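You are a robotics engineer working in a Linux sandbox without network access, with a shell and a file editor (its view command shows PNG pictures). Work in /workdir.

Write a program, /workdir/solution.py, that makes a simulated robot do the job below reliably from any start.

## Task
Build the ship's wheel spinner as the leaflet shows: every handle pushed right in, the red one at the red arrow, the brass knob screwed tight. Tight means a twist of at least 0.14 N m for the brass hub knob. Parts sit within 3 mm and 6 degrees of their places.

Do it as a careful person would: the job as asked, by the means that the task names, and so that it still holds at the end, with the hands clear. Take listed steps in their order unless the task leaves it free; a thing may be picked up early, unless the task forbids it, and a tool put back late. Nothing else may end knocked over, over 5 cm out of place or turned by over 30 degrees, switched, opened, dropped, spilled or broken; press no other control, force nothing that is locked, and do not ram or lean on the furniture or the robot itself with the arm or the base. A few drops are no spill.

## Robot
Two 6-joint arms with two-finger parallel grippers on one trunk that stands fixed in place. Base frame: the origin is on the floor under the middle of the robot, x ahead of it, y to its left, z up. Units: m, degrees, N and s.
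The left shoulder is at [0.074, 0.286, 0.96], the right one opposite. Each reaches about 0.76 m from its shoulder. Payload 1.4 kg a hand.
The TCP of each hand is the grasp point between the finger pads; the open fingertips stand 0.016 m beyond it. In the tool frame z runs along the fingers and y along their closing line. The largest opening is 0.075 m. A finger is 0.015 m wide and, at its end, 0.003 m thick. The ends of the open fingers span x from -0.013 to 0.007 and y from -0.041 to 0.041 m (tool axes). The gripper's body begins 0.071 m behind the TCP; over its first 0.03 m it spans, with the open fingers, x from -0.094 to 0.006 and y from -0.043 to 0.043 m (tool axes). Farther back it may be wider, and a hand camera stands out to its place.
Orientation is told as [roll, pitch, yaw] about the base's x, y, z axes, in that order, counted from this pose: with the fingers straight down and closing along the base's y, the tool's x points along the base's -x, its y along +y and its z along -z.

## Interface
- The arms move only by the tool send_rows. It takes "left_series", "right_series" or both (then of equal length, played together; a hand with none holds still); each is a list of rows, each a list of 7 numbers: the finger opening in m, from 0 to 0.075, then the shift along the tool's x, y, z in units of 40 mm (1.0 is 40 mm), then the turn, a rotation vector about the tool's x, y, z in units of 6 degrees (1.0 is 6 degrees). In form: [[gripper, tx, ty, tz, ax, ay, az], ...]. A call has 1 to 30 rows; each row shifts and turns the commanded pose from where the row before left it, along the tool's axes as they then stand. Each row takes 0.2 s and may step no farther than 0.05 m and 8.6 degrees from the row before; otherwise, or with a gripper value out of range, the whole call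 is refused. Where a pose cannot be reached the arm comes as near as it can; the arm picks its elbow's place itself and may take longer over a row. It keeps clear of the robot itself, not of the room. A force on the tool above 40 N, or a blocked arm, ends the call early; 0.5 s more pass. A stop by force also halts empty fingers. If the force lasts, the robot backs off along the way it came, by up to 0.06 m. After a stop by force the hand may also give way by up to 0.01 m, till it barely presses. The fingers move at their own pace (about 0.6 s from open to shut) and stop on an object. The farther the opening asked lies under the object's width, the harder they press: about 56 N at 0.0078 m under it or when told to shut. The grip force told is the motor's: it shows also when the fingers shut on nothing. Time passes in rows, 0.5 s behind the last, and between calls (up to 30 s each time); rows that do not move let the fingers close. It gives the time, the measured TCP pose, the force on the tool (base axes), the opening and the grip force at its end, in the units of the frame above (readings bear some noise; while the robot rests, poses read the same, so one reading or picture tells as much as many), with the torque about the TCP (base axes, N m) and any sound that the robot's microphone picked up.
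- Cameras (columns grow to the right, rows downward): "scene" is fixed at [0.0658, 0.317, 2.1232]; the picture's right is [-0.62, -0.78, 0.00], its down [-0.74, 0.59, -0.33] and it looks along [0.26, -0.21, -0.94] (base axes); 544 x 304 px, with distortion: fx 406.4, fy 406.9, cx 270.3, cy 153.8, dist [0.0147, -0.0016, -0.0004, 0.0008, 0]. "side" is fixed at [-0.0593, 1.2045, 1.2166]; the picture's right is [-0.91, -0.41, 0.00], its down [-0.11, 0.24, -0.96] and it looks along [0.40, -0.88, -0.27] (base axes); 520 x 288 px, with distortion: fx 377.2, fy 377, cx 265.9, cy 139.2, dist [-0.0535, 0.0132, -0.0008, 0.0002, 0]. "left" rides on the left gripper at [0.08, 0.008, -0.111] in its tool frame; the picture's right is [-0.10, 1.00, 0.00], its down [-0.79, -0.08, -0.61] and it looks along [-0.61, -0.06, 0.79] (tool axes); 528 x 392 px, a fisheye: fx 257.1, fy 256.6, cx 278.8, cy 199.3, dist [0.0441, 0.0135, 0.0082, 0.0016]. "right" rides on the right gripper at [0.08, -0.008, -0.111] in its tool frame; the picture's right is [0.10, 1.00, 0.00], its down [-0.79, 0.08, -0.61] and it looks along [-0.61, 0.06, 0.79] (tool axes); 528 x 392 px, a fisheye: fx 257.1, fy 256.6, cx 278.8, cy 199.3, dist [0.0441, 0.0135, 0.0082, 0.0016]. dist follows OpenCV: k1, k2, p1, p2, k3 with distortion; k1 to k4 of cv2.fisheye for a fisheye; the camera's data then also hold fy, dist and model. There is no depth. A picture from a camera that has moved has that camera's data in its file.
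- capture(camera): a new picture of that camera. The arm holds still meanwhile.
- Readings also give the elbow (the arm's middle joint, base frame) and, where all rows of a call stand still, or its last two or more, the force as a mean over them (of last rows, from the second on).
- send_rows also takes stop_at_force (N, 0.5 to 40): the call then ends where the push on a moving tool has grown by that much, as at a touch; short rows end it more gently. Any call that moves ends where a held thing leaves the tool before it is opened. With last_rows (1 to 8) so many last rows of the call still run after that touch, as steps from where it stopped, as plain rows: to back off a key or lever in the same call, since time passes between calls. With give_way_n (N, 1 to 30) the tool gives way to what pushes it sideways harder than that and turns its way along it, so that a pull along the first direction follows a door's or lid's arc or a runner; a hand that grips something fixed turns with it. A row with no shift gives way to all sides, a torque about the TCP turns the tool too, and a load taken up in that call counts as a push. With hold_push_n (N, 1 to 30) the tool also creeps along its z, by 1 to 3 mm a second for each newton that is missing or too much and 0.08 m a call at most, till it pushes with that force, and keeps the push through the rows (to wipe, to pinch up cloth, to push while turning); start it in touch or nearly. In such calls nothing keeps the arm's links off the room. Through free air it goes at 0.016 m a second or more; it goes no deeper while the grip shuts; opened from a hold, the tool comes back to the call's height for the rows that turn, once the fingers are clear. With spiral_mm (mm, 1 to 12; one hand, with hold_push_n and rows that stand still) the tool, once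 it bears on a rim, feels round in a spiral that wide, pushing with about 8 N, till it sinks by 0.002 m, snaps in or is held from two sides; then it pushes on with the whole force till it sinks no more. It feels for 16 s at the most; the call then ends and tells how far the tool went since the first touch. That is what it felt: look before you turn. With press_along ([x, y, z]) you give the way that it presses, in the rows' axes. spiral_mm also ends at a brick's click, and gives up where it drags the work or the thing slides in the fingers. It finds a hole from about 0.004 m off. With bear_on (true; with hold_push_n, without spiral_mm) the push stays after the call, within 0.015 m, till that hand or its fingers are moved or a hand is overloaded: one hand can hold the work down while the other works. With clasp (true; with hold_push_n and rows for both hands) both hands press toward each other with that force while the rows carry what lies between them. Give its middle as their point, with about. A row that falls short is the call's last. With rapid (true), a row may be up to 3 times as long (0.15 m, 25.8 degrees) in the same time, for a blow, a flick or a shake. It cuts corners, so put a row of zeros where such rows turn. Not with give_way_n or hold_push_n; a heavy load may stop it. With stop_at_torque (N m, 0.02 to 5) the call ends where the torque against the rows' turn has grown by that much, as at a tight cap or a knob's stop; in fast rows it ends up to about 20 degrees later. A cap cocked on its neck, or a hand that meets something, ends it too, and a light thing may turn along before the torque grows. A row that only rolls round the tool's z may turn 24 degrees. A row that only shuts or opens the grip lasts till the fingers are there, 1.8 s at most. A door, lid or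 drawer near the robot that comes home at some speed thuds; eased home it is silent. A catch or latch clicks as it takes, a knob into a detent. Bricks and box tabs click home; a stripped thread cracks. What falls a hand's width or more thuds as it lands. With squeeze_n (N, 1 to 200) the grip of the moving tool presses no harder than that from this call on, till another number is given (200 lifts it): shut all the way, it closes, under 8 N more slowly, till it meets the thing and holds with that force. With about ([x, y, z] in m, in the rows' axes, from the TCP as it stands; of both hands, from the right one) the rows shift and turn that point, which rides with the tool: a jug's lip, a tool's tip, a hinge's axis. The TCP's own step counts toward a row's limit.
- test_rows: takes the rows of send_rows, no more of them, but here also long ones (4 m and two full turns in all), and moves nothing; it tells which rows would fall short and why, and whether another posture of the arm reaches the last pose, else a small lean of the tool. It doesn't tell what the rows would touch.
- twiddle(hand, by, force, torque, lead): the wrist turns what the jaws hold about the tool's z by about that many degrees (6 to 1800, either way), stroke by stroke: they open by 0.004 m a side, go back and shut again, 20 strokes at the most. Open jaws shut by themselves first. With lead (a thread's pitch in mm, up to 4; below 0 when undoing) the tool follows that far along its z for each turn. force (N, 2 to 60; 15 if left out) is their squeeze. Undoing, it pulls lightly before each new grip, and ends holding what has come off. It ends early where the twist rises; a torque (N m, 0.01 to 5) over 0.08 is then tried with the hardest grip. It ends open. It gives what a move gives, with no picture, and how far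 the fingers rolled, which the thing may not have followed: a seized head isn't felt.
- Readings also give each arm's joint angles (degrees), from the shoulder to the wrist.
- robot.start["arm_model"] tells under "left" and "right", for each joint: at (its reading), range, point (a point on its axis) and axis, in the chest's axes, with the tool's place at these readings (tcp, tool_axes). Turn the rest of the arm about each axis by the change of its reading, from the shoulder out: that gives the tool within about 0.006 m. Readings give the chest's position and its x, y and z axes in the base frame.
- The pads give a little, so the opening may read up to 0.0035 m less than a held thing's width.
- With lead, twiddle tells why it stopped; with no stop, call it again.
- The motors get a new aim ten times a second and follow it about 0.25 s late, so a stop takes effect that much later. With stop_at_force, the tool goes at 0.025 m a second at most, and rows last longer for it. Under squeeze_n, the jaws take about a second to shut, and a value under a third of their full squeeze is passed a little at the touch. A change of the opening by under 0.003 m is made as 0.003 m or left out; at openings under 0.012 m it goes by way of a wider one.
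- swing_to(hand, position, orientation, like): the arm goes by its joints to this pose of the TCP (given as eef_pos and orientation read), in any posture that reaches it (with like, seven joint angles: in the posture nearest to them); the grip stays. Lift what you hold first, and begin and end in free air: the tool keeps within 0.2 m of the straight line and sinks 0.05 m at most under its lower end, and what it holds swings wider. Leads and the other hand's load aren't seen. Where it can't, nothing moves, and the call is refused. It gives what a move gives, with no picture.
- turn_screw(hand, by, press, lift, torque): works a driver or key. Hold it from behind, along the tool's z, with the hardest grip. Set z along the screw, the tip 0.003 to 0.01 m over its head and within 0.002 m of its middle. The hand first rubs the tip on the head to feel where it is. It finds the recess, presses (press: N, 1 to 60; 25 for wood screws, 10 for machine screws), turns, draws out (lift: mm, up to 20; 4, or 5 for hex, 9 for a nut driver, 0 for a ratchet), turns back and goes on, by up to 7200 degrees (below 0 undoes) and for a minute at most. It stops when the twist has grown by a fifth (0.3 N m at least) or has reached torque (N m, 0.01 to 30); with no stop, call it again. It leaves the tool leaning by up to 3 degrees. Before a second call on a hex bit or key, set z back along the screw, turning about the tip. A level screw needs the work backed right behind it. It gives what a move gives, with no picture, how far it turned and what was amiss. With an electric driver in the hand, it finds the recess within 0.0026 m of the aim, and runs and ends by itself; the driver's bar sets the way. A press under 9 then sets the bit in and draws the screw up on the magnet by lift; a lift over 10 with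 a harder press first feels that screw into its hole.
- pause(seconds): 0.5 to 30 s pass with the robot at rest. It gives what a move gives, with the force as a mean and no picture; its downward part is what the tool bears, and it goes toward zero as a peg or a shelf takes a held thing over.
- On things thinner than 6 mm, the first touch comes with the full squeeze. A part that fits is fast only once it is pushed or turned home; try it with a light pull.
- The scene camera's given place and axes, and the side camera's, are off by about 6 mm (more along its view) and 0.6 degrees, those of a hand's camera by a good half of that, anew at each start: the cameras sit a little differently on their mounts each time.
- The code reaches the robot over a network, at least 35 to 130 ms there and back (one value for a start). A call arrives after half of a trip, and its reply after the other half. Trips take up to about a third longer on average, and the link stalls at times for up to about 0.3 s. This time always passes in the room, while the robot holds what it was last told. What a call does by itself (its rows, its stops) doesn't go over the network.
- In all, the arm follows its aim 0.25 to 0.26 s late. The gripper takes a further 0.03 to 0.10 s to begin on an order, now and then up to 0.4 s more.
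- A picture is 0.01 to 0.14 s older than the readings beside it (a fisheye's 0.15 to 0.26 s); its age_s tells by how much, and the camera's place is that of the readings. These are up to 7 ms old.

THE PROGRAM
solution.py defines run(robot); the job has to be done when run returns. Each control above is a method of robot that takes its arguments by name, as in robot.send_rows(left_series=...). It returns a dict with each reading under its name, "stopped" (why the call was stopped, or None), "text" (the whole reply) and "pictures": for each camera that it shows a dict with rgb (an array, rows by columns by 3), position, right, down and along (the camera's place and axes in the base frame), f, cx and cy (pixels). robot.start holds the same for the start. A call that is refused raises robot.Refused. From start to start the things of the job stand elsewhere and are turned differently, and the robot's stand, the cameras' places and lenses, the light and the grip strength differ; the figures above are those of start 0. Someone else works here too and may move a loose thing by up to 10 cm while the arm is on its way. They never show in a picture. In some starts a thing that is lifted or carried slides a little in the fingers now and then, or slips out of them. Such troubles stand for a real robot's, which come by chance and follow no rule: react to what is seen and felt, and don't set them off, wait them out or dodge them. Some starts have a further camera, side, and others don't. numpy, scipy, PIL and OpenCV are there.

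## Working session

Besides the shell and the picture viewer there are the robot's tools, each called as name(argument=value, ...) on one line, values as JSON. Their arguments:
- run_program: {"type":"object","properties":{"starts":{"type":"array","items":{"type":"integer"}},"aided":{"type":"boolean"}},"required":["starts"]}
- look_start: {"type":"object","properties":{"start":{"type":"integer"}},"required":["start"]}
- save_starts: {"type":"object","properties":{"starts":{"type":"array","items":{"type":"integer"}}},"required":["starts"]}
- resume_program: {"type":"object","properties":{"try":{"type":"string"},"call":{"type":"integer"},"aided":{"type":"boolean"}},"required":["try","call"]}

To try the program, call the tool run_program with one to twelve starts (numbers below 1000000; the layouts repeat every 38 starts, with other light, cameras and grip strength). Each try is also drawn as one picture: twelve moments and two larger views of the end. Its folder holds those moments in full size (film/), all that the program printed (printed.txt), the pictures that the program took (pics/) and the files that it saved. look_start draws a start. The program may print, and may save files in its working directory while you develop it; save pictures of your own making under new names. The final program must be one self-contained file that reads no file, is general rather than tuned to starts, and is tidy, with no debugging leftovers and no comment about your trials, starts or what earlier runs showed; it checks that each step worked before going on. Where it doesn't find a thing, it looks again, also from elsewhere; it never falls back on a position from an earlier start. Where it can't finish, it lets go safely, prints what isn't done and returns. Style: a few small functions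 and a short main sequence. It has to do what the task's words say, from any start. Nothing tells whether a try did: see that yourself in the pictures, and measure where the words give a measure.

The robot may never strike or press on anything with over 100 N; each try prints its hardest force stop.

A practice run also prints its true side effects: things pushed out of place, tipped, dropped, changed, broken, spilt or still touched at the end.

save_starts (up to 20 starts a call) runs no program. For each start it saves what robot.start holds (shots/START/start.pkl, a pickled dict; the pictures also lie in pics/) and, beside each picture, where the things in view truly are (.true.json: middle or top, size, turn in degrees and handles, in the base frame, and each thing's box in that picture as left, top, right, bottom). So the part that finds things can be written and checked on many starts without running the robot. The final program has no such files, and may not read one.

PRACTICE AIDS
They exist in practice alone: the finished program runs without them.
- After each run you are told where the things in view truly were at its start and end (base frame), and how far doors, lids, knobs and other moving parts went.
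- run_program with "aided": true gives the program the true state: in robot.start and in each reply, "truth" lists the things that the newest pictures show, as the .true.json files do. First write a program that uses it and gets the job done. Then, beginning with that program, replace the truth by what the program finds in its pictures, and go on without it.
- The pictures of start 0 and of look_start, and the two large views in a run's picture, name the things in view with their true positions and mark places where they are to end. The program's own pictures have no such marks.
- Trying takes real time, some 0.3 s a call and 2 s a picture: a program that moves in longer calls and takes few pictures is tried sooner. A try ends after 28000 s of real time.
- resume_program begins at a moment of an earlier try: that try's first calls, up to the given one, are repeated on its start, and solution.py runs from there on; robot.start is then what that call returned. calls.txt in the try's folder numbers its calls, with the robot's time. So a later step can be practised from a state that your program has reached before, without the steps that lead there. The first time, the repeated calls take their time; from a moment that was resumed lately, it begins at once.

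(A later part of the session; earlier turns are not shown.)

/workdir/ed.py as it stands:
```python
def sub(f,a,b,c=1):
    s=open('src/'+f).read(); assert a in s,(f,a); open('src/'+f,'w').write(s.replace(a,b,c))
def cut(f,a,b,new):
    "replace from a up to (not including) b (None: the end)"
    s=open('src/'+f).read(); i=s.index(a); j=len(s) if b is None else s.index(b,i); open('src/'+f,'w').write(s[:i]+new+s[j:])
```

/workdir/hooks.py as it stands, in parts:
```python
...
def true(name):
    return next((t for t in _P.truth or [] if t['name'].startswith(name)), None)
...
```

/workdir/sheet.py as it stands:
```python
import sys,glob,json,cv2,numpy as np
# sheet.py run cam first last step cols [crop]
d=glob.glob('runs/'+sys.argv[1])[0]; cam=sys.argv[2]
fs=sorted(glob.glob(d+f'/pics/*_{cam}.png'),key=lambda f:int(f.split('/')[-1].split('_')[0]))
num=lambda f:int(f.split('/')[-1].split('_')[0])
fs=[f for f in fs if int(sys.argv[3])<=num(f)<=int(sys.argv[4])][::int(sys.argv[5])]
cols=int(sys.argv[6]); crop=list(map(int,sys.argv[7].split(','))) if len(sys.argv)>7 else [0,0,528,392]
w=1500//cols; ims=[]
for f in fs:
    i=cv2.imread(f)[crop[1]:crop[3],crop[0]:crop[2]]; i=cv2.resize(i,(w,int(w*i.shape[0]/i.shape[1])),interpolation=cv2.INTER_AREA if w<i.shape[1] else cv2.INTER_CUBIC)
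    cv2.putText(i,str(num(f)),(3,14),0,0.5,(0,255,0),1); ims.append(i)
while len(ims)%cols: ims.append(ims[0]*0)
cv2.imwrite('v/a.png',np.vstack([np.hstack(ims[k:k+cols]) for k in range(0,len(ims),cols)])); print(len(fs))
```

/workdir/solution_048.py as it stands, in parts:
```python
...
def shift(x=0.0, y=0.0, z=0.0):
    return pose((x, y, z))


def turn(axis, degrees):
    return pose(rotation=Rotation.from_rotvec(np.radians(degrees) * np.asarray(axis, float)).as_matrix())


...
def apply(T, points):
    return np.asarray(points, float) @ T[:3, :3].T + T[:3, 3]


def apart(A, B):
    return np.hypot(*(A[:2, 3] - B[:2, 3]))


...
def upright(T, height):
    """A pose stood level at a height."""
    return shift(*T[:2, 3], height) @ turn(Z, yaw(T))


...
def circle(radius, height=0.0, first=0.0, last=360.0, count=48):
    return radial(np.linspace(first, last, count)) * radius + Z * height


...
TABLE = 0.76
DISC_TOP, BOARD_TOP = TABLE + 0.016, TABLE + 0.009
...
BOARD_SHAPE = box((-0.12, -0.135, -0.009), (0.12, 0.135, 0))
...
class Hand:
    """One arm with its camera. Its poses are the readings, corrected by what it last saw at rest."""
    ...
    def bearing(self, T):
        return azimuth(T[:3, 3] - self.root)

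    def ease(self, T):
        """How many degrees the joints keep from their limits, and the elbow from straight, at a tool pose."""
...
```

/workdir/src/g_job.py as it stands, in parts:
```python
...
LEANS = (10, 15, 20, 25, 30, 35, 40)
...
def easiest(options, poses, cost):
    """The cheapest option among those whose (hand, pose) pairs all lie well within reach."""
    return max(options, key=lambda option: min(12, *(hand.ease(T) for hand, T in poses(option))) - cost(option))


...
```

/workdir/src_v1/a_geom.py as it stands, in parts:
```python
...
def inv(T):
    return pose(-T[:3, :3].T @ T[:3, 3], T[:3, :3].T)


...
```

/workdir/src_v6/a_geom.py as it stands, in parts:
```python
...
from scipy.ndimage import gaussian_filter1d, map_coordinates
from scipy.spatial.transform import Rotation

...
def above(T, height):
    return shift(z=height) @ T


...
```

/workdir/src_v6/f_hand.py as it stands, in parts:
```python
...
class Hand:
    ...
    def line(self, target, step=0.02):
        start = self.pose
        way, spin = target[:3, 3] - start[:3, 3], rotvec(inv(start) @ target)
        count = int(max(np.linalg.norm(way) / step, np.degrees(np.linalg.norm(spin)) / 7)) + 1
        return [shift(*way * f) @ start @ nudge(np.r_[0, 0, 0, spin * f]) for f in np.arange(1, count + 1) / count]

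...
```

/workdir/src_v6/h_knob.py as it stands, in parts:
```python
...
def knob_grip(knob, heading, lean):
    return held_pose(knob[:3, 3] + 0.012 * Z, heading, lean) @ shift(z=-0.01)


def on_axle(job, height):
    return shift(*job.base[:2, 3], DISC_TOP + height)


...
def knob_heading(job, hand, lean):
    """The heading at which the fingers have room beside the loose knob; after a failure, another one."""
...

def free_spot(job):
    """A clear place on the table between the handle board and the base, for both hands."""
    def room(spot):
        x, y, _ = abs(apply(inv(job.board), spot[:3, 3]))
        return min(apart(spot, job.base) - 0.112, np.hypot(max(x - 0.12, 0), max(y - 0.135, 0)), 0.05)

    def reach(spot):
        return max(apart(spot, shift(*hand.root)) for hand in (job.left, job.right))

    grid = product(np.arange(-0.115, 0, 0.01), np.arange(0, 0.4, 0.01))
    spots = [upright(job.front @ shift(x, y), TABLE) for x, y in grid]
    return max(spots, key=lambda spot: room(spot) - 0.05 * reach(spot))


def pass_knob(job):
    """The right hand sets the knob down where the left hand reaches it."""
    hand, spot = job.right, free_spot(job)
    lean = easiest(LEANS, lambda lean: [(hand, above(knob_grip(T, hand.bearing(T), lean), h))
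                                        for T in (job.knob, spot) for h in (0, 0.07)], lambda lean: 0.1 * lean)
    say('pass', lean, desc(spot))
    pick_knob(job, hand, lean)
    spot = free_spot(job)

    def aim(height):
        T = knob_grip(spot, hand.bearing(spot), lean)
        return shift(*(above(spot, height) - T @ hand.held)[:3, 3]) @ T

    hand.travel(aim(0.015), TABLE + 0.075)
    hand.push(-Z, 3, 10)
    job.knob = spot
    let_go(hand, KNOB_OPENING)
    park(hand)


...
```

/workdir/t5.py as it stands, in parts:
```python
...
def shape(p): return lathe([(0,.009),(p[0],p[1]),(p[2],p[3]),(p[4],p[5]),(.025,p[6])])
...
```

resume_program(try="042_start221", call=73, aided=true)

```text
start 221: the program ran to its end; ended at 90 s after 2 calls; force stops 0; side effects: wheel knob is still touched; picture: runs/055_start221/film.png
truly, at the start (base frame, m): numbered spinner base middle [0.447, 0.14, 0.797], turned -78.0 degrees; ship wheel middle [0.44, 0.444, 0.78], turned 60.0 degrees; wheel handle middle [0.364, -0.128, 0.788], turned 171.0 degrees; wheel handle middle [0.363, -0.253, 0.788], turned 171.0 degrees; wheel handle middle [0.422, -0.129, 0.788], turned 171.0 degrees; red wheel handle middle [0.421, -0.254, 0.788], turned 171.0 degrees; wheel handle middle [0.48, -0.129, 0.788], turned 171.0 degrees; wheel handle middle [0.479, -0.254, 0.788], turned 171.0 degrees; brass hub knob middle [0.532, -0.163, 0.781], turned -91.0 degrees; handle board middle [0.443, -0.192, 0.773], turned -91.0 degrees; striped menu card middle [0.677, -0.304, 0.799], turned -121.0 degrees
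truly, at the end (base frame, m): numbered spinner base middle [0.447, 0.14, 0.797], turned -78.0 degrees; ship wheel middle [0.447, 0.14, 0.811], turned 19.0 degrees; wheel handle middle [0.364, -0.128, 0.788], turned 178.0 degrees; wheel handle middle [0.363, -0.253, 0.788], turned 178.0 degrees; wheel handle middle [0.422, -0.129, 0.788], turned 178.0 degrees; red wheel handle middle [0.421, -0.254, 0.788], turned 178.0 degrees; wheel handle middle [0.48, -0.129, 0.788], turned 178.0 degrees; wheel handle middle [0.479, -0.254, 0.788], turned 178.0 degrees; brass hub knob middle [0.33, -0.004, 0.775], turned -58.0 degrees; handle board middle [0.443, -0.192, 0.773], turned -91.0 degrees; wheel board middle [0.44, 0.444, 0.771], turned -90.0 degrees; spinner leaflet middle [0.72, 0.13, 0.893], turned -90.0 degrees
time_s: 90.2
right_eef_pos: [0.33, -0.0041, 0.7833]
right_orientation: [-0.7, -14.3, 47.8]
right_wrist_force: [0.2, -0.2, 1.0]
right_mean force: [-1.08, -0.6, 1.78]
right_torque: [-0.08, 0.02, 0.02]
right_gripper_width: 0.0306
right_gripper_force: 51.8
right joints allow a turn about the tool's z of: [120.0, -120.0]
[{'name': 'brass hub knob', 'centre': [0.33, -0.004, 0.775], 'size': [0.032, 0.032, 0.025], 'yaw': -58.0, 'tilt': 1, 'foot_top_z': [0.763, 0.788]}]
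[{'name': 'brass hub knob', 'centre': [0.33, -0.004, 0.775], 'size': [0.032, 0.032, 0.025], 'yaw': -58.0, 'tilt': 1, 'foot_top_z': [0.763, 0.788]}]
```

resume_program(try="049_start249", call=84, aided=true)

```text
start 249: the program ran to its end; ended at 132 s after 2 calls; force stops 0; side effects: none; picture: runs/056_start249/film.png
truly, at the start (base frame, m): numbered spinner base middle [0.413, 0.088, 0.797], turned -106.0 degrees; ship wheel middle [0.377, 0.425, 0.78], turned 178.0 degrees; wheel handle middle [0.315, -0.162, 0.788], turned 173.0 degrees; wheel handle middle [0.317, -0.287, 0.788], turned 173.0 degrees; wheel handle middle [0.373, -0.161, 0.788], turned 173.0 degrees; red wheel handle middle [0.375, -0.286, 0.788], turned 173.0 degrees; wheel handle middle [0.431, -0.16, 0.788], turned 173.0 degrees; wheel handle middle [0.433, -0.285, 0.788], turned 173.0 degrees; brass hub knob middle [0.476, -0.183, 0.781], turned 97.0 degrees; handle board middle [0.396, -0.224, 0.773], turned -89.0 degrees; striped menu card middle [0.627, -0.354, 0.799], turned -121.0 degrees; spinner leaflet middle [0.67, 0.08, 0.893], turned -90.0 degrees; wrapped lifebuoy biscuit middle [0.644, -0.487, 0.831], turned -119.0 degrees; wrapped whale biscuit middle [0.704, -0.385, 0.831], turned -119.0 degrees
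truly, at the end (base frame, m): numbered spinner base middle [0.397, 0.083, 0.797], turned -114.0 degrees; ship wheel middle [0.398, 0.083, 0.811], turned 25.0 degrees; wheel handle middle [0.315, -0.162, 0.788], turned 180.0 degrees; wheel handle middle [0.317, -0.287, 0.788], turned 180.0 degrees; wheel handle middle [0.373, -0.161, 0.788], turned 180.0 degrees; red wheel handle middle [0.375, -0.286, 0.788], turned 180.0 degrees; wheel handle middle [0.431, -0.16, 0.788], turned 180.0 degrees; wheel handle middle [0.433, -0.285, 0.788], turned 180.0 degrees; brass hub knob middle [0.187, 0.112, 0.061], turned 98.0 degrees; wheel board middle [0.404, 0.413, 0.771], turned -86.0 degrees; striped menu card middle [0.644, 0.456, 0.802], turned -55.0 degrees; handle board middle [0.396, -0.224, 0.773], turned -89.0 degrees; spinner leaflet middle [0.67, 0.08, 0.893], turned -90.0 degrees; wrapped whale biscuit middle [0.669, 0.551, 0.831], turned -53.0 degrees
time_s: 131.8
right_eef_pos: [0.2559, 0.13, 0.784]
right_orientation: [1.9, -7.0, 65.4]
right_wrist_force: [0.5, 0.7, 1.3]
right_mean force: [0.08, 1.39, 2.18]
right_torque: [-0.05, 0.01, -0.04]
right_gripper_width: 0.0475
right_gripper_force: 0.1
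right joints allow a turn about the tool's z of: [120.0, -50.0]
heard: thud
[{'name': 'brass hub knob', 'centre': [0.187, 0.112, 0.061], 'size': [0.032, 0.032, 0.025], 'yaw': 98.0, 'tilt': 90, 'foot_top_z': [0.039, 0.084]}]
[{'name': 'brass hub knob', 'centre': [0.187, 0.112, 0.061], 'size': [0.032, 0.032, 0.025], 'yaw': 98.0, 'tilt': 90, 'foot_top_z': [0.039, 0.084]}]
```

resume_program(try="042_start221", call=91, aided=true)

```text
start 221: the program ran to its end; ended at 117 s after 2 calls; force stops 0; side effects: wheel knob is still touched; picture: runs/057_start221/film.png
truly, at the start (base frame, m): numbered spinner base middle [0.447, 0.14, 0.797], turned -78.0 degrees; ship wheel middle [0.44, 0.444, 0.78], turned 60.0 degrees; wheel handle middle [0.364, -0.128, 0.788], turned 171.0 degrees; wheel handle middle [0.363, -0.253, 0.788], turned 171.0 degrees; wheel handle middle [0.422, -0.129, 0.788], turned 171.0 degrees; red wheel handle middle [0.421, -0.254, 0.788], turned 171.0 degrees; wheel handle middle [0.48, -0.129, 0.788], turned 171.0 degrees; wheel handle middle [0.479, -0.254, 0.788], turned 171.0 degrees; brass hub knob middle [0.532, -0.163, 0.781], turned -91.0 degrees; handle board middle [0.443, -0.192, 0.773], turned -91.0 degrees; striped menu card middle [0.677, -0.304, 0.799], turned -121.0 degrees
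truly, at the end (base frame, m): numbered spinner base middle [0.447, 0.14, 0.797], turned -78.0 degrees; ship wheel middle [0.447, 0.14, 0.811], turned 19.0 degrees; wheel handle middle [0.364, -0.128, 0.788], turned 178.0 degrees; wheel handle middle [0.363, -0.253, 0.788], turned 178.0 degrees; wheel handle middle [0.422, -0.129, 0.788], turned 178.0 degrees; red wheel handle middle [0.421, -0.254, 0.788], turned 178.0 degrees; wheel handle middle [0.48, -0.129, 0.788], turned 178.0 degrees; wheel handle middle [0.479, -0.254, 0.788], turned 178.0 degrees; brass hub knob middle [0.451, 0.138, 0.893], turned 18.0 degrees; handle board middle [0.443, -0.192, 0.773], turned -91.0 degrees; spinner leaflet middle [0.72, 0.13, 0.893], turned -90.0 degrees; wheel board middle [0.44, 0.444, 0.771], turned -90.0 degrees; side plate middle [0.43, -0.59, 0.77], turned -90.0 degrees; striped menu card middle [0.677, -0.304, 0.799], turned -121.0 degrees; wrapped lifebuoy biscuit middle [0.694, -0.437, 0.831], turned -119.0 degrees; wrapped lifebuoy biscuit middle [0.695, -0.436, 0.813], turned -122.0 degrees
time_s: 116.7
right_eef_pos: [0.3172, -0.299, 0.9518]
right_orientation: [-0.9, -10.4, -0.5]
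right_wrist_force: [0.9, 0.3, 0.0]
right_torque: [0.0, -0.04, -0.05]
right_gripper_width: 0.0486
right_gripper_force: 0.0
left joints allow a turn about the tool's z of: [170.0, -70.0]
[{'name': 'brass hub knob', 'centre': [0.451, 0.138, 0.894], 'size': [0.032, 0.032, 0.025], 'yaw': 18.0, 'tilt': 0, 'foot_top_z': [0.881, 0.906]}]
[{'name': 'brass hub knob', 'centre': [0.451, 0.138, 0.893], 'size': [0.032, 0.032, 0.025], 'yaw': 18.0, 'tilt': 0, 'foot_top_z': [0.881, 0.906]}]
```

```bash
cd /workdir && python3 sheet.py 049_start249 left 15 66 1 4 && cp v/a.png v/b.png; ls runs/053_start249/pics; python3 - <<'EOF'
import cv2,glob,numpy as np
fs=sorted(glob.glob('runs/053_start249/pics/*_right.png'))[-1:]+sorted(glob.glob('runs/053_start249/pics/*_scene.png'))[-1:]
ims=[cv2.imread(f) for f in fs]
ims=[cv2.resize(i,(int(i.shape[1]*500/i.shape[0]),500),interpolation=cv2.INTER_CUBIC) for i in ims]
cv2.imwrite('v/c.png',np.hstack(ims))
EOF
```

```text
10
104_right.json
104_right.png
105_scene.json
105_scene.png
```

View /workdir/v/c.png

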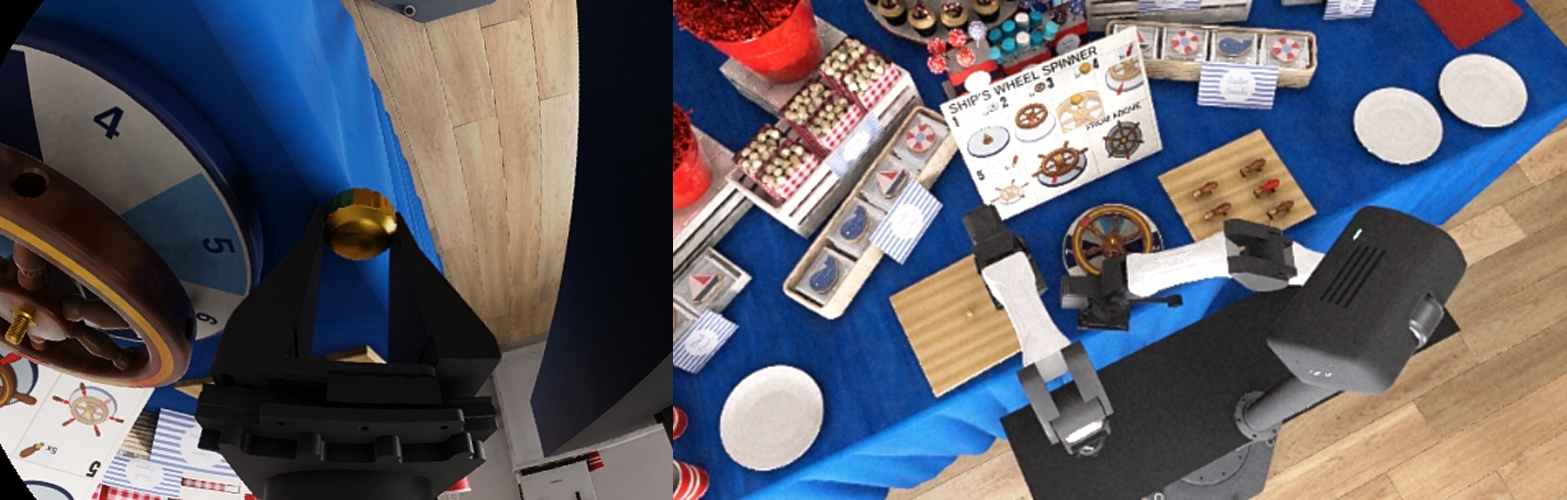

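View /workdir/v/b.png

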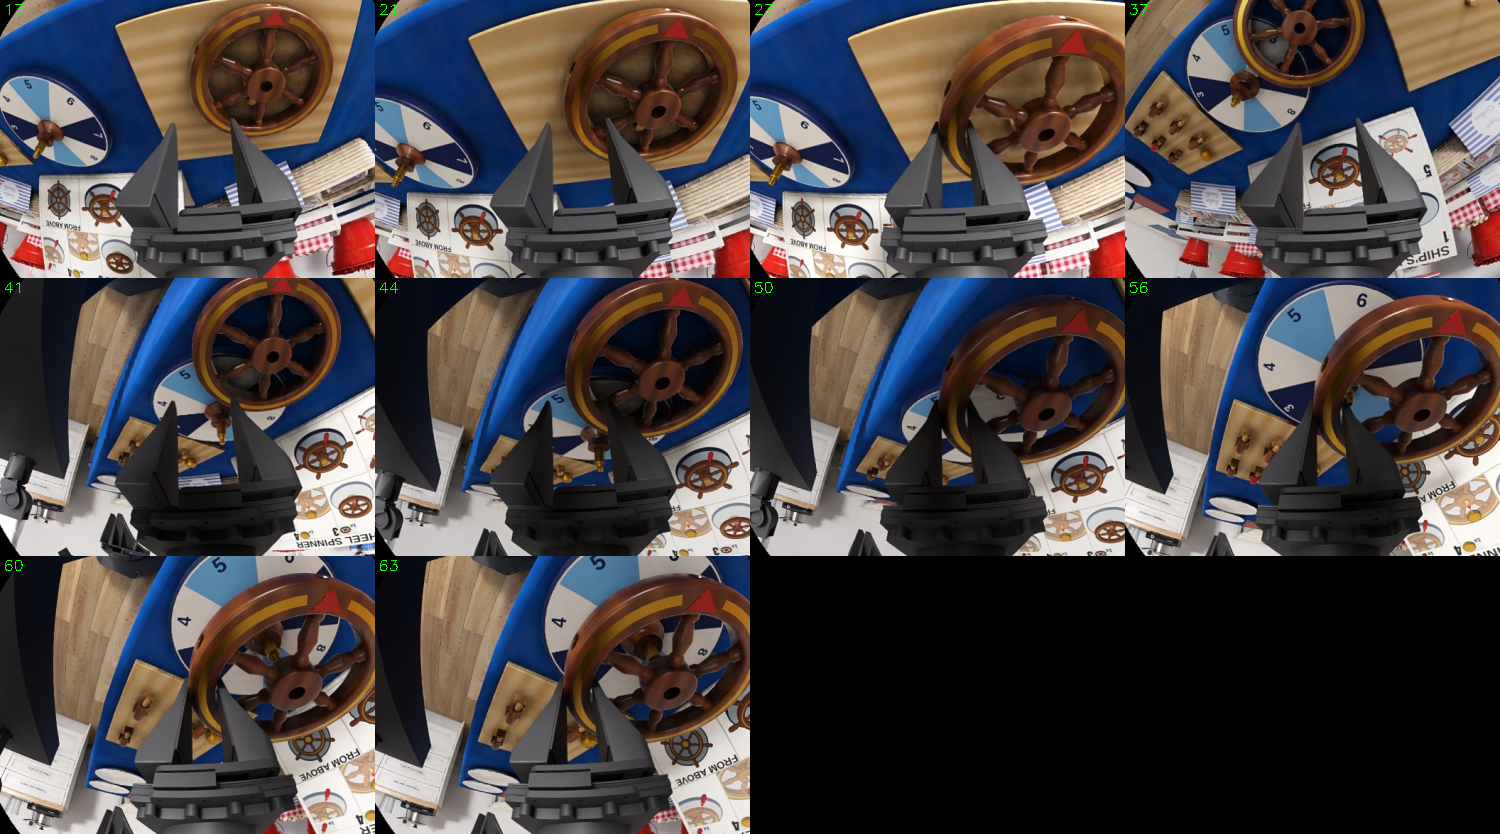

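```bash
cd /workdir && ls shots | sort -n | tr '\n' ' '; ls shots/$(ls shots | head -1) shots/$(ls shots | head -1)/pics; python3 -c "
import json,glob
f=sorted(glob.glob('shots/*/pics/*scene.true.json'))[0]; d=json.load(open(f)); print(f); print(json.dumps(d)[:1500])"; grep -n "front" src/*.py; cat ed.py
```

```text
0 1 2 3 4 5 6 7 8 9 10 11 12 13 14 15 16 17 18 19 20 21 22 23 24 25 26 27 28 29 30 31 32 33 34 35 36 37 shots/0:
pics
start.pkl

shots/0/pics:
000_left.json
000_left.png
000_left.true.json
000_right.json
000_right.png
000_right.true.json
000_scene.json
000_scene.png
000_scene.true.json
000_side.json
000_side.png
000_side.true.json
shots/0/pics/000_scene.true.json
{"time_s": 0.0, "things": [{"name": "numbered spinner base", "centre": [0.515, 0.097, 0.797], "size": [0.224, 0.224, 0.075], "yaw": -84.0, "tilt": 0, "foot_top_z": [0.76, 0.835], "box": [205, 120, 269, 181]}, {"name": "ship wheel", "centre": [0.475, 0.397, 0.78], "size": [0.172, 0.172, 0.022], "yaw": -86.0, "tilt": 0, "foot_top_z": [0.769, 0.791], "box": [146, 184, 199, 237]}, {"name": "wheel handle", "centre": [0.432, -0.152, 0.788], "size": [0.018, 0.018, 0.062], "yaw": 172.0, "tilt": 90, "foot_top_z": [0.779, 0.797], "box": [305, 118, 314, 127]}, {"name": "wheel handle", "centre": [0.432, -0.277, 0.788], "size": [0.018, 0.018, 0.062], "yaw": 172.0, "tilt": 90, "foot_top_z": [0.779, 0.797]}, {"name": "wheel handle", "centre": [0.49, -0.152, 0.788], "size": [0.018, 0.018, 0.062], "yaw": 172.0, "tilt": 90, "foot_top_z": [0.779, 0.797]}, {"name": "red wheel handle", "centre": [0.49, -0.277, 0.788], "size": [0.018, 0.018, 0.062], "yaw": 172.0, "tilt": 90, "foot_top_z": [0.779, 0.797], "box": [315, 88, 330, 99]}, {"name": "wheel handle", "centre": [0.548, -0.152, 0.788], "size": [0.018, 0.018, 0.062],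 "yaw": 172.0, "tilt": 90, "foot_top_z": [0.779, 0.797], "box": [279, 95, 294, 107]}, {"name": "wheel handle", "centre": [0.548, -0.277, 0.788], "size": [0.018, 0.018, 0.062], "yaw": 172.0, "tilt": 90, "foot_top_z": [0.779, 0.797], "box": [305, 77, 318, 88]}, {"name": "brass hub knob", "centre": [0.625, -0.181, 0.781], "size": [0.032, 0.032, 0.025], "yaw": -116.0, "tilt": 0, "foot_t
src/g_job.py:17:        self.knob = self.front = None
src/g_job.py:56:    job.board = job.front = job.right.level(*look_for(job.right, BOARD, job.board, 0.2, False), BOARD_TOP)
src/h_knob.py:94:    spots = [upright(job.front @ shift(x, y), TABLE) for x, y in grid]
def sub(f,a,b,c=1):
    s=open('src/'+f).read(); assert a in s,(f,a); open('src/'+f,'w').write(s.replace(a,b,c))
def cut(f,a,b,new):
    "replace from a up to (not including) b (None: the end)"
    s=open('src/'+f).read(); i=s.index(a); j=len(s) if b is None else s.index(b,i); open('src/'+f,'w').write(s[:i]+new+s[j:])
```

```bash
cd /workdir && cat > layouts.py <<'EOF'
import json,glob,numpy as np,cv2,sys
import solution_048 as S
def layout(s):
    T={}
    for f in glob.glob(f'shots/{s}/pics/*.true.json'):
        for t in json.load(open(f))['things']: T.setdefault(t['name'],t)
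    return T
def edge(s):
    "front edge of the table top in the scene picture, warped to the table's height"
    j=json.load(open(f'shots/{s}/pics/000_scene.json')); im=cv2.imread(f'shots/{s}/pics/000_scene.png')
    return j,im
if __name__=='__main__':
    for s in range(38):
        T=layout(s); g=lambda n:(np.round(T[n]['centre'][:2],3).tolist(),T[n]['yaw']) if n in T else None
        print(s,'base',g('numbered spinner base'),'board',g('handle board'),'leaflet',g('spinner leaflet'),'card',g('striped menu card'))
    print(edge(0)[0])
EOF
python3 layouts.py
```

```text
0 base ([0.515, 0.097], -84.0) board ([0.512, -0.215], -90.0) leaflet None card None
1 base ([0.43, 0.209], -91.0) board ([0.462, -0.115], -90.0) leaflet None card None
2 base ([0.474, 0.085], -113.0) board ([0.512, -0.251], -91.0) leaflet None card None
3 base ([0.371, 0.093], 130.0) board ([0.412, -0.215], -90.0) leaflet ([0.67, 0.08], -90.0) card ([0.627, -0.354], -121.0)
4 base ([0.44, 0.158], 17.0) board ([0.462, -0.165], -90.0) leaflet None card None
5 base ([0.463, 0.124], -85.0) board ([0.465, -0.167], -89.0) leaflet None card None
6 base ([0.546, 0.034], -179.0) board ([0.502, -0.243], -85.0) leaflet None card None
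7 base ([0.491, 0.169], -87.0) board ([0.517, -0.187], -90.0) leaflet None card None
8 base ([0.415, 0.215], 93.0) board ([0.438, -0.093], -89.0) leaflet ([0.72, 0.23], -90.0) card ([0.677, -0.204], -121.0)
9 base ([0.456, 0.154], 9.0) board ([0.46, -0.142], -86.0) leaflet ([0.72, 0.13], -90.0) card None
10 base ([0.538, 0.197], -92.0) board ([0.499, -0.114], -92.0) leaflet None card None
11 base ([0.468, 0.177], -92.0) board ([0.463, -0.111], -91.0) leaflet ([0.72, 0.18], -90.0) card ([0.677, -0.254], -121.0)
12 base ([0.42, 0.055], 109.0) board ([0.454, -0.263], -88.0) leaflet None card ([0.677, -0.354], -121.0)
13 base ([0.514, 0.115], -80.0) board ([0.499, -0.211], -85.0) leaflet None card None
14 base ([0.488, 0.138], 153.0) board ([0.518, -0.185], -90.0) leaflet None card None
15 base ([0.513, 0.004], -81.0) board ([0.498, -0.308], -90.0) leaflet None card None
16 base ([0.446, 0.123], -173.0) board ([0.459, -0.168], -89.0) leaflet ([0.72, 0.13], -90.0) card None
17 base ([0.421, 0.109], -101.0) board ([0.407, -0.224], -91.0) leaflet ([0.67, 0.08], -90.0) card ([0.627, -0.354], -121.0)
18 base ([0.492, 0.181], -88.0) board ([0.456, -0.147], -95.0) leaflet None card None
19 base ([0.433, 0.148], -92.0) board ([0.451, -0.176], -86.0) leaflet ([0.72, 0.13], -90.0) card None
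20 base ([0.467, 0.203], 105.0) board ([0.462, -0.118], -88.0) leaflet ([0.72, 0.18], -90.0) card None
21 base ([0.413, 0.088], -106.0) board ([0.396, -0.224], -89.0) leaflet ([0.67, 0.08], -90.0) card ([0.627, -0.354], -121.0)
22 base ([0.405, 0.017], 172.0) board ([0.41, -0.285], -89.0) leaflet ([0.67, 0.03], -90.0) card ([0.627, -0.404], -121.0)
23 base ([0.44, 0.078], -4.0) board ([0.45, -0.214], -92.0) leaflet None card ([0.677, -0.304], -121.0)
24 base ([0.458, 0.174], 90.0) board ([0.465, -0.143], -91.0) leaflet ([0.72, 0.18], -90.0) card None
25 base ([0.399, 0.057], 178.0) board ([0.419, -0.305], -90.0) leaflet ([0.67, 0.03], -90.0) card ([0.627, -0.404], -121.0)
26 base ([0.396, 0.038], -91.0) board ([0.403, -0.294], -95.0) leaflet ([0.67, 0.03], -90.0) card ([0.627, -0.404], -121.0)
27 base ([0.521, 0.112], -88.0) board ([0.509, -0.188], -88.0) leaflet None card None
28 base ([0.467, 0.137], 107.0) board ([0.456, -0.185], -95.0) leaflet ([0.72, 0.13], -90.0) card None
29 base ([0.428, 0.126], 2.0) board ([0.446, -0.198], -88.0) leaflet None card None
30 base ([0.467, 0.125], -102.0) board ([0.462, -0.187], -89.0) leaflet ([0.72, 0.13], -90.0) card None
31 base ([0.447, 0.14], -78.0) board ([0.443, -0.192], -91.0) leaflet None card None
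32 base ([0.478, 0.166], 99.0) board ([0.462, -0.165], -90.0) leaflet ([0.72, 0.13], -90.0) card None
33 base ([0.507, 0.186], 79.0) board ([0.508, -0.119], -88.0) leaflet None card None
34 base ([0.519, 0.057], -99.0) board ([0.504, -0.234], -84.0) leaflet None card None
35 base ([0.518, 0.183], -96.0) board ([0.507, -0.126], -90.0) leaflet None card None
36 base ([0.491, 0.129], 86.0) board None leaflet None card None
37 base ([0.457, 0.101], -90.0) board ([0.453, -0.207], -96.0) leaflet None card ([0.677, -0.354], -121.0)
{'position': [0.0658, 0.317, 2.1232], 'right': [-0.6217, -0.7833, 0.0], 'down': [-0.7391, 0.5867, -0.331], 'along': [0.2592, -0.2058, -0.9436], 'f': 406.4, 'cx': 270.3, 'cy': 153.8, 'fy': 406.9, 'dist': [0.0147, -0.0016, -0.0004, 0.0008, 0], 'model': 'radial', 'age_s': 0.056}
```

```bash
cd /workdir && cat > edge.py <<'EOF'
import json,cv2,numpy as np
from layouts import *
ims=[]
for s in (21,26,3,8,12,31,0,2):
    j,im=edge(s); T=layout(s)
    R=np.array([j['right'],j['down'],j['along']]); K=np.array([[j['f'],0,j['cx']],[0,j['fy'],j['cy']],[0,0,1]])
    xs=np.arange(0.7,0.15,-0.002); ys=np.arange(0.45,-0.55,-0.002)
    P=np.array([[x,y,0.76] for x in xs for y in ys]); p=(P-j['position'])@R.T
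    uv=cv2.projectPoints(p,np.zeros(3),np.zeros(3),K,np.array(j['dist'],float))[0].reshape(len(xs),len(ys),2).astype('f4')
    w=cv2.remap(im,uv[...,0],uv[...,1],cv2.INTER_CUBIC)
    nom=0.41+0.05*round((T['handle board']['centre'][0]-0.405)/0.05)
    r=int((0.7-(nom-0.15))/0.002)
    for c in range(0,500,25): cv2.line(w,(c,r),(c+5,r),(0,255,255),1)
    cv2.putText(w,f'{s} {nom-0.15:.2f}',(3,14),0,0.5,(0,255,0),1); ims.append(cv2.resize(w,None,fx=1.5,fy=1.5))
cv2.imwrite('v/a.png',np.vstack([np.hstack(ims[k:k+2]) for k in range(0,8,2)]))
EOF
python3 edge.py
```

```text
(no output)
```

View /workdir/v/a.png

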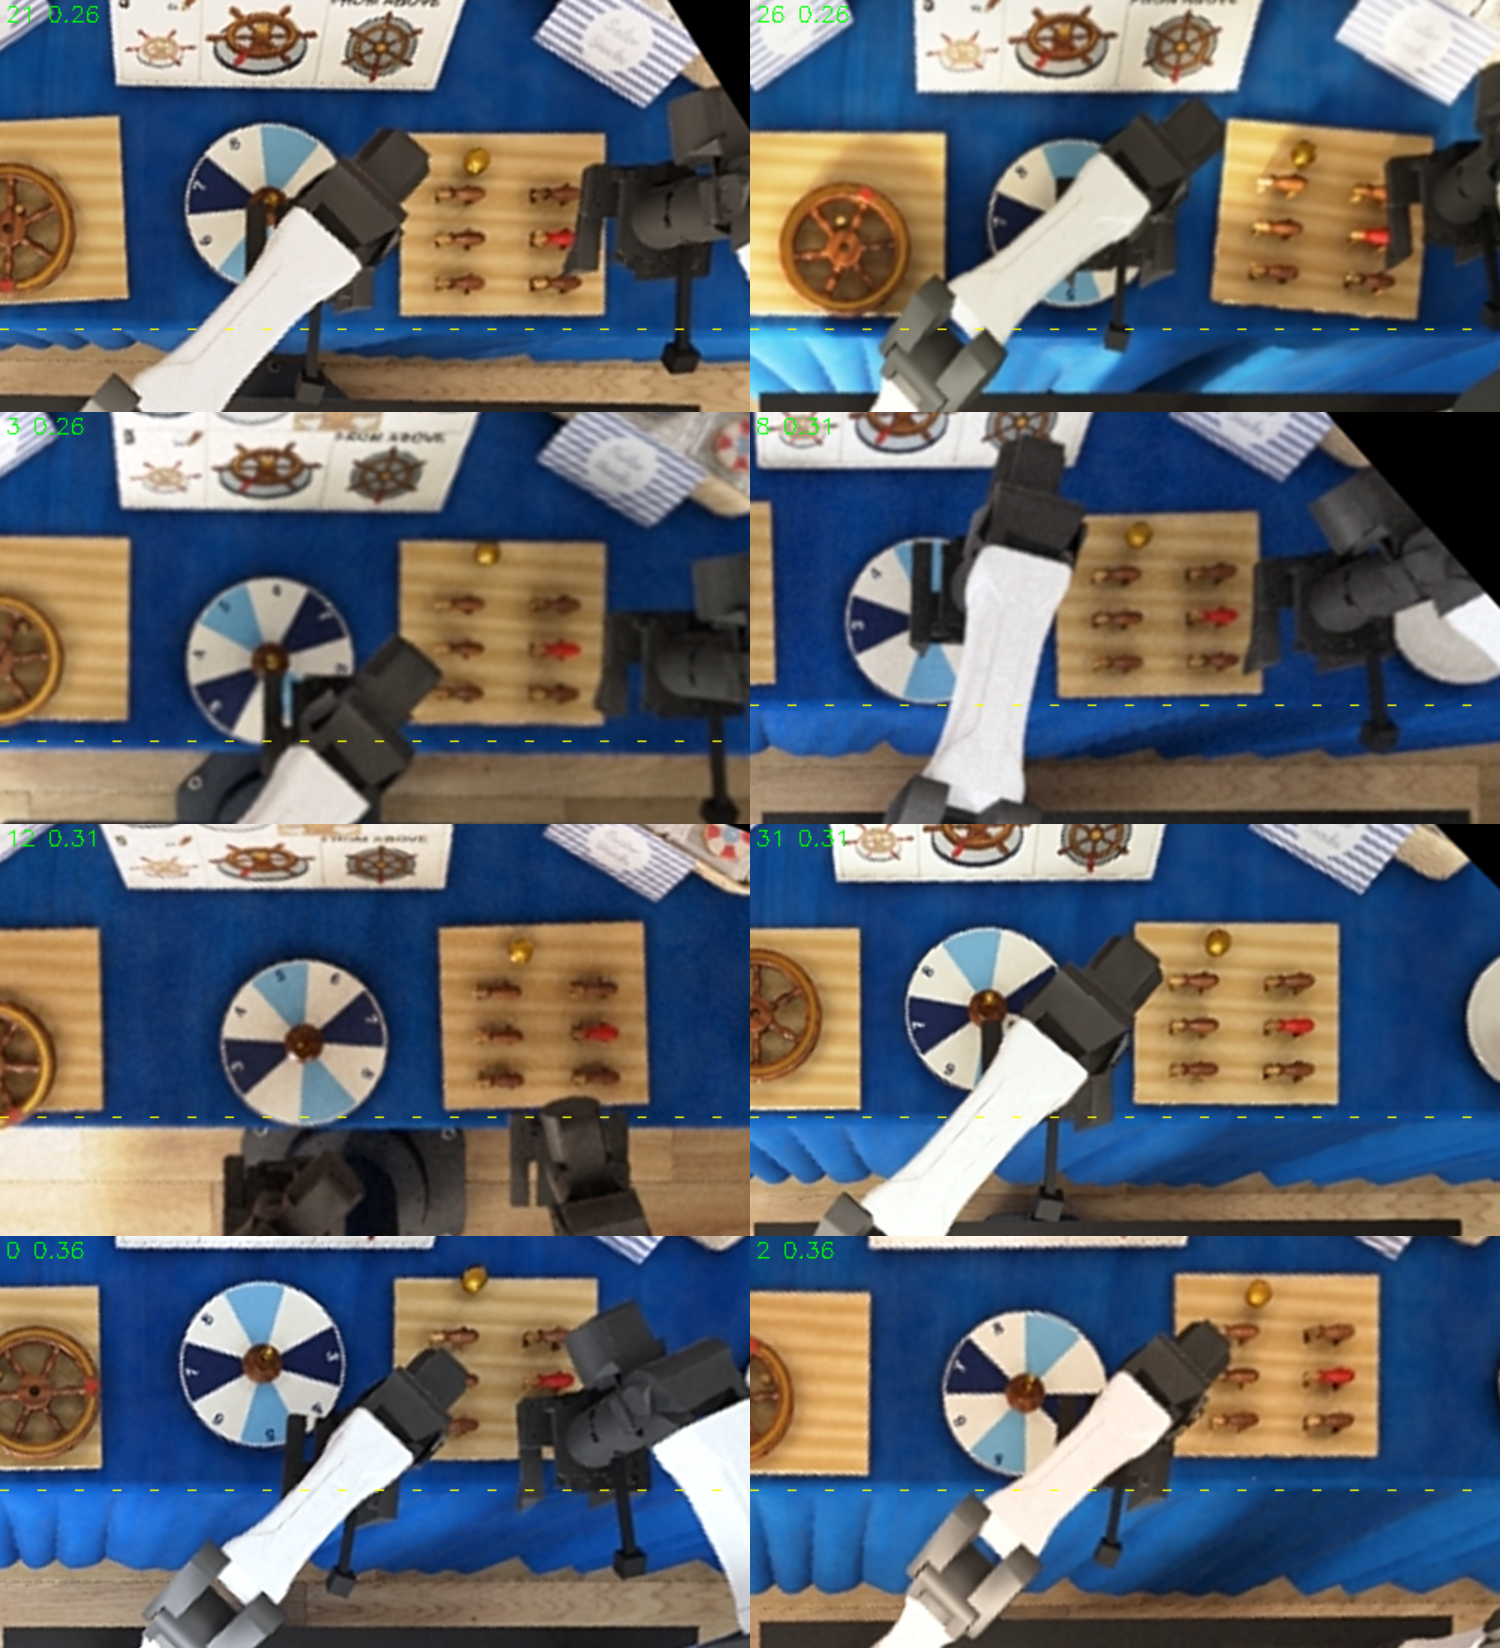

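```bash
cd /workdir && cat > spot.py <<'EOF'
import numpy as np, types
from layouts import *
from solution_048 import *
from scipy.spatial import ConvexHull
def new_spot(job, extra):
    footprints = np.vstack([apply(job.front, BOARD_SHAPE), apply(job.base, circle(0.112))])
    borders = ConvexHull(footprints[:, :2]).equations
    def room(spot):
        x, y, _ = abs(apply(inv(job.board), spot[:3, 3]))
        inside = -max(borders @ (*spot[:2, 3], 1))
        return min(apart(spot, job.base) - 0.112, np.hypot(max(x - 0.12, 0), max(y - 0.135, 0)), inside + extra, 0.05)
    def reach(spot):
        return max(apart(spot, shift(*hand.root)) for hand in (job.left, job.right))
    grid = product(np.arange(-0.115, 0, 0.005), np.arange(0, 0.3, 0.005))
    spots = [upright(job.front @ shift(x, y), TABLE) for x, y in grid]
    return max(spots, key=lambda spot: room(spot) - 0.05 * reach(spot))
rng=np.random.default_rng(0); H=lambda y:types.SimpleNamespace(root=np.array([0.074,y,0.96]))
res={}
for s in range(38):
    T=layout(s)
    if 'handle board' not in T: continue
    b,c=T['handle board'],T['numbered spinner base']
    B=shift(*b['centre'][:2],BOARD_TOP)@turn(Z,b['yaw']+90); C=shift(*c['centre'][:2],DISC_TOP)
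    edge=0.26+0.05*round((b['centre'][0]-0.405)/0.05)
    for k in range(6):
        Bn=shift(*rng.normal(0,.005,2))@B@turn(Z,rng.normal(0,2.5)); Cn=shift(*rng.normal(0,.008,2))@C
        job=types.SimpleNamespace(front=Bn,board=Bn,base=Cn,left=H(.286),right=H(-.286))
        for name,f in (('old',free_spot),('new.015',lambda j:new_spot(j,.015)),('new.02',lambda j:new_spot(j,.02)),('new.025',lambda j:new_spot(j,.025))):
            P=f(job); P=shift(*(B-Bn)[:3,3])@P; x,y,_=abs(apply(inv(B),P[:3,3]))
            res.setdefault(name,[]).append((P[0,3]-edge,apart(P,C)-.112,np.hypot(max(x-.12,0),max(y-.135,0)),apart(P,shift(.074,.286))))
for n,v in res.items():
    v=np.array(v)*1000; print(n)
    for i,w in enumerate(('edge','disc','board','left reach')): print('   ',w,np.percentile(v[:,i],[0,2,10,50,90,100]).round())
EOF
time python3 spot.py
```

```text
old
    edge [-12.  -6.  11.  32.  47.  65.]
    disc [25. 32. 41. 55. 75. 88.]
    board [ 28.  38.  44.  55.  98. 260.]
    left reach [264. 308. 346. 391. 446. 517.]
new.015
    edge [11. 28. 40. 58. 74. 94.]
    disc [17. 29. 37. 46. 58. 75.]
    board [29. 33. 39. 48. 60. 93.]
    left reach [321. 333. 378. 415. 479. 534.]
new.02
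    edge [11. 23. 38. 53. 70. 89.]
    disc [19. 29. 37. 48. 60. 77.]
    board [30. 34. 40. 49. 60. 98.]
    left reach [321. 329. 376. 412. 475. 532.]
new.025
    edge [11. 18. 35. 50. 65. 84.]
    disc [19. 30. 38. 49. 61. 80.]
    board [30. 35. 41. 49. 63. 98.]
    left reach [321. 326. 373. 408. 468. 529.]
real	2m17.352s
user	2m17.369s
sys	0m0.140s
```

```bash
cd /workdir && python3 - <<'EOF'
from ed import *
sub('a_geom.py','from scipy.spatial.transform import Rotation','from scipy.spatial import ConvexHull\nfrom scipy.spatial.transform import Rotation')
cut('h_knob.py','def free_spot(job):','def pass_knob(job):','''def free_spot(job):
    """A clear place for both hands. It lies between the handle board and the base, where the table is sure to be."""
    footprints = np.vstack([apply(job.first_board, BOARD_SHAPE), apply(job.base, circle(0.112))])
    borders = ConvexHull(footprints[:, :2]).equations

    def room(spot):
        x, y, _ = abs(apply(inv(job.board), spot[:3, 3]))
        inside = -max(borders @ (*spot[:2, 3], 1))
        return min(apart(spot, job.base) - 0.112, np.hypot(max(x - 0.12, 0), max(y - 0.135, 0)), inside + 0.01, 0.05)

    def reach(spot):
        return max(apart(spot, shift(*hand.root)) for hand in (job.left, job.right))

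    grid = product(np.arange(-0.115, 0, 0.005), np.arange(0, 0.3, 0.005))
    spots = [upright(job.first_board @ shift(x, y), TABLE) for x, y in grid]
    return max(spots, key=lambda spot: room(spot) - 0.05 * reach(spot))


''')
sub('g_job.py','self.knob = self.front = None','self.knob = self.first_board = None')
sub('g_job.py','job.board = job.front = job.right','job.board = job.first_board = job.right')
EOF
./build.sh final && diff solution_048.py solution.py; cat > spot2.py <<'EOF'
import numpy as np, types, pickle
from layouts import layout
from solution import *
def hand(y):
    h=Hand.__new__(Hand); h.root=np.array([0.074,y,0.96]); h.tilt=np.eye(3); h.offset=np.zeros(3); return h
for s in range(38):
    T=layout(s)
    if 'handle board' not in T: continue
    b,c=T['handle board'],T['numbered spinner base']
    B=shift(*b['centre'][:2],BOARD_TOP)@turn(Z,b['yaw']+90); C=shift(*c['centre'][:2],DISC_TOP)
    edge=0.26+0.05*round((b['centre'][0]-0.405)/0.05)
    job=types.SimpleNamespace(first_board=B,board=B,base=C,left=hand(.286),right=hand(-.286),failures=0)
    L,R=job.left,job.right; bearing=L.bearing(C)
    lean, swing = easiest(product(LEANS, (30, 40, 50)),
        lambda way: [(L, knob_grip(on_axle(job, h), bearing + a, way[0])) for h in (0.045, 0.09) for a in (-way[1], way[1])],
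        lambda way: 0.2 * way[0] - 0.1 * way[1])
    P=free_spot(job); job.knob=P; hd=knob_heading(job,L,lean); x,y,_=abs(apply(inv(B),P[:3,3]))
    print(s,'spot',P[:2,3].round(3),'edge %3.0f disc %3.0f board %3.0f'%(1e3*(P[0,3]-edge),1e3*(apart(P,C)-.112),1e3*np.hypot(max(x-.12,0),max(y-.135,0))),
      'lean',lean,'aside %3.0f'%(hd-L.bearing(P)),'left ease %3.0f'%min(L.ease(above(knob_grip(P,hd,lean),h)) for h in (0,.03,.07)),
      'right ease %3.0f'%max(min(R.ease(above(knob_grip(P,R.bearing(P),l),h)) for h in (0,.07)) for l in LEANS))
EOF
python3 spot2.py
```

```text
1515 solution.py
13a14
> from scipy.spatial import ConvexHull
707c708
<         self.knob = self.front = None
---
>         self.knob = self.first_board = None
746c747
<     job.board = job.front = job.right.level(*look_for(job.right, BOARD, job.board, 0.2, False), BOARD_TOP)
---
>     job.board = job.first_board = job.right.level(*look_for(job.right, BOARD, job.board, 0.2, False), BOARD_TOP)
1050c1051,1054
<     """A clear place on the table between the handle board and the base, for both hands."""
---
>     """A clear place for both hands. It lies between the handle board and the base, where the table is sure to be."""
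>     footprints = np.vstack([apply(job.first_board, BOARD_SHAPE), apply(job.base, circle(0.112))])
>     borders = ConvexHull(footprints[:, :2]).equations
> 
1053c1057,1058
<         return min(apart(spot, job.base) - 0.112, np.hypot(max(x - 0.12, 0), max(y - 0.135, 0)), 0.05)
---
>         inside = -max(borders @ (*spot[:2, 3], 1))
>         return min(apart(spot, job.base) - 0.112, np.hypot(max(x - 0.12, 0), max(y - 0.135, 0)), inside + 0.01, 0.05)
1058,1059c1063,1064
<     grid = product(np.arange(-0.115, 0, 0.01), np.arange(0, 0.4, 0.01))
<     spots = [upright(job.front @ shift(x, y), TABLE) for x, y in grid]
---
>     grid = product(np.arange(-0.115, 0, 0.005), np.arange(0, 0.3, 0.005))
>     spots = [upright(job.first_board @ shift(x, y), TABLE) for x, y in grid]
0 spot [ 0.432 -0.035] edge  72 disc  44 board  45 lean 15 aside   0 left ease  27 right ease  73
1 spot [0.362 0.065] edge  52 disc  47 board  45 lean 10 aside   0 left ease  46 right ease  75
2 spot [ 0.41  -0.064] edge  50 disc  50 board  50 lean 10 aside   0 left ease  12 right ease  78
3 spot [ 0.297 -0.04 ] edge  37 disc  40 board  40 lean 10 aside   0 left ease  42 right ease  76
4 spot [0.372 0.015] edge  62 disc  46 board  45 lean 10 aside   0 left ease  41 right ease  77
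5 spot [0.372 0.006] edge  62 disc  37 board  40 lean 10 aside   0 left ease  41 right ease  78
6 spot [ 0.427 -0.069] edge  67 disc  46 board  45 lean 30 aside   0 left ease  47 right ease  79
7 spot [ 0.427 -0.002] edge  67 disc  71 board  50 lean 10 aside   0 left ease  28 right ease  75
8 spot [0.34 0.08] edge  30 disc  42 board  40 lean 10 aside   0 left ease  48 right ease  75
9 spot [0.368 0.027] edge  58 disc  43 board  40 lean 10 aside   0 left ease  43 right ease  75
10 spot [0.435 0.073] edge  75 disc  49 board  50 lean 10 aside   0 left ease  39 right ease  59
11 spot [0.376 0.061] edge  66 disc  36 board  35 lean 10 aside   0 left ease  44 right ease  73
12 spot [ 0.353 -0.086] edge  43 disc  45 board  45 lean 10 aside   0 left ease  23 right ease  76
13 spot [ 0.422 -0.022] edge  62 disc  53 board  60 lean 10 aside   0 left ease  24 right ease  73
14 spot [ 0.418 -0.005] edge  58 disc  47 board  45 lean 10 aside   0 left ease  30 right ease  74
15 spot [ 0.423 -0.128] edge  63 disc  48 board  45 lean 25 aside   0 left ease  19 right ease  76
16 spot [0.361 0.   ] edge  51 disc  37 board  35 lean 10 aside  10 left ease  41 right ease  79
17 spot [ 0.335 -0.033] edge  75 disc  54 board  55 lean 10 aside   0 left ease  40 right ease  75
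18 spot [0.397 0.044] edge  87 disc  55 board  50 lean 10 aside   0 left ease  41 right ease  72
19 spot [0.363 0.003] edge  53 disc  49 board  50 lean 10 aside   0 left ease  41 right ease  79
20 spot [0.386 0.064] edge  76 disc  49 board  50 lean 10 aside   0 left ease  44 right ease  71
21 spot [ 0.318 -0.04 ] edge  58 disc  48 board  50 lean 10 aside   0 left ease  41 right ease  76
22 spot [ 0.322 -0.112] edge  62 disc  41 board  40 lean 10 aside   0 left ease  22 right ease  76
23 spot [ 0.351 -0.04 ] edge  41 disc  36 board  35 lean 10 aside -20 left ease  37 right ease  75
24 spot [0.378 0.039] edge  68 disc  45 board  45 lean 10 aside   0 left ease  43 right ease  74
25 spot [ 0.334 -0.095] edge  74 disc  53 board  75 lean 10 aside   0 left ease  25 right ease  76
26 spot [ 0.32  -0.101] edge  60 disc  47 board  50 lean 10 aside   0 left ease  27 right ease  76
27 spot [ 0.428 -0.011] edge  68 disc  42 board  45 lean 15 aside   0 left ease  35 right ease  74
28 spot [0.382 0.002] edge  72 disc  47 board  45 lean 10 aside   0 left ease  39 right ease  77
29 spot [ 0.36  -0.016] edge  50 disc  46 board  50 lean 10 aside   0 left ease  40 right ease  77
30 spot [ 0.379 -0.008] edge  69 disc  48 board  45 lean 10 aside   0 left ease  38 right ease  79
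31 spot [ 0.371 -0.006] edge  61 disc  52 board  50 lean 10 aside   0 left ease  39 right ease  79
32 spot [0.392 0.02 ] edge  82 disc  57 board  50 lean 10 aside   0 left ease  40 right ease  73
33 spot [0.422 0.058] edge  62 disc  42 board  45 lean 10 aside   0 left ease  40 right ease  65
34 spot [ 0.416 -0.062] edge  56 disc  46 board  45 lean 20 aside   0 left ease  34 right ease  79
35 spot [0.427 0.054] edge  67 disc  46 board  45 lean 10 aside   0 left ease  39 right ease  64
37 spot [ 0.367 -0.022] edge  57 disc  40 board  40 lean 10 aside   0 left ease  38 right ease  78
```

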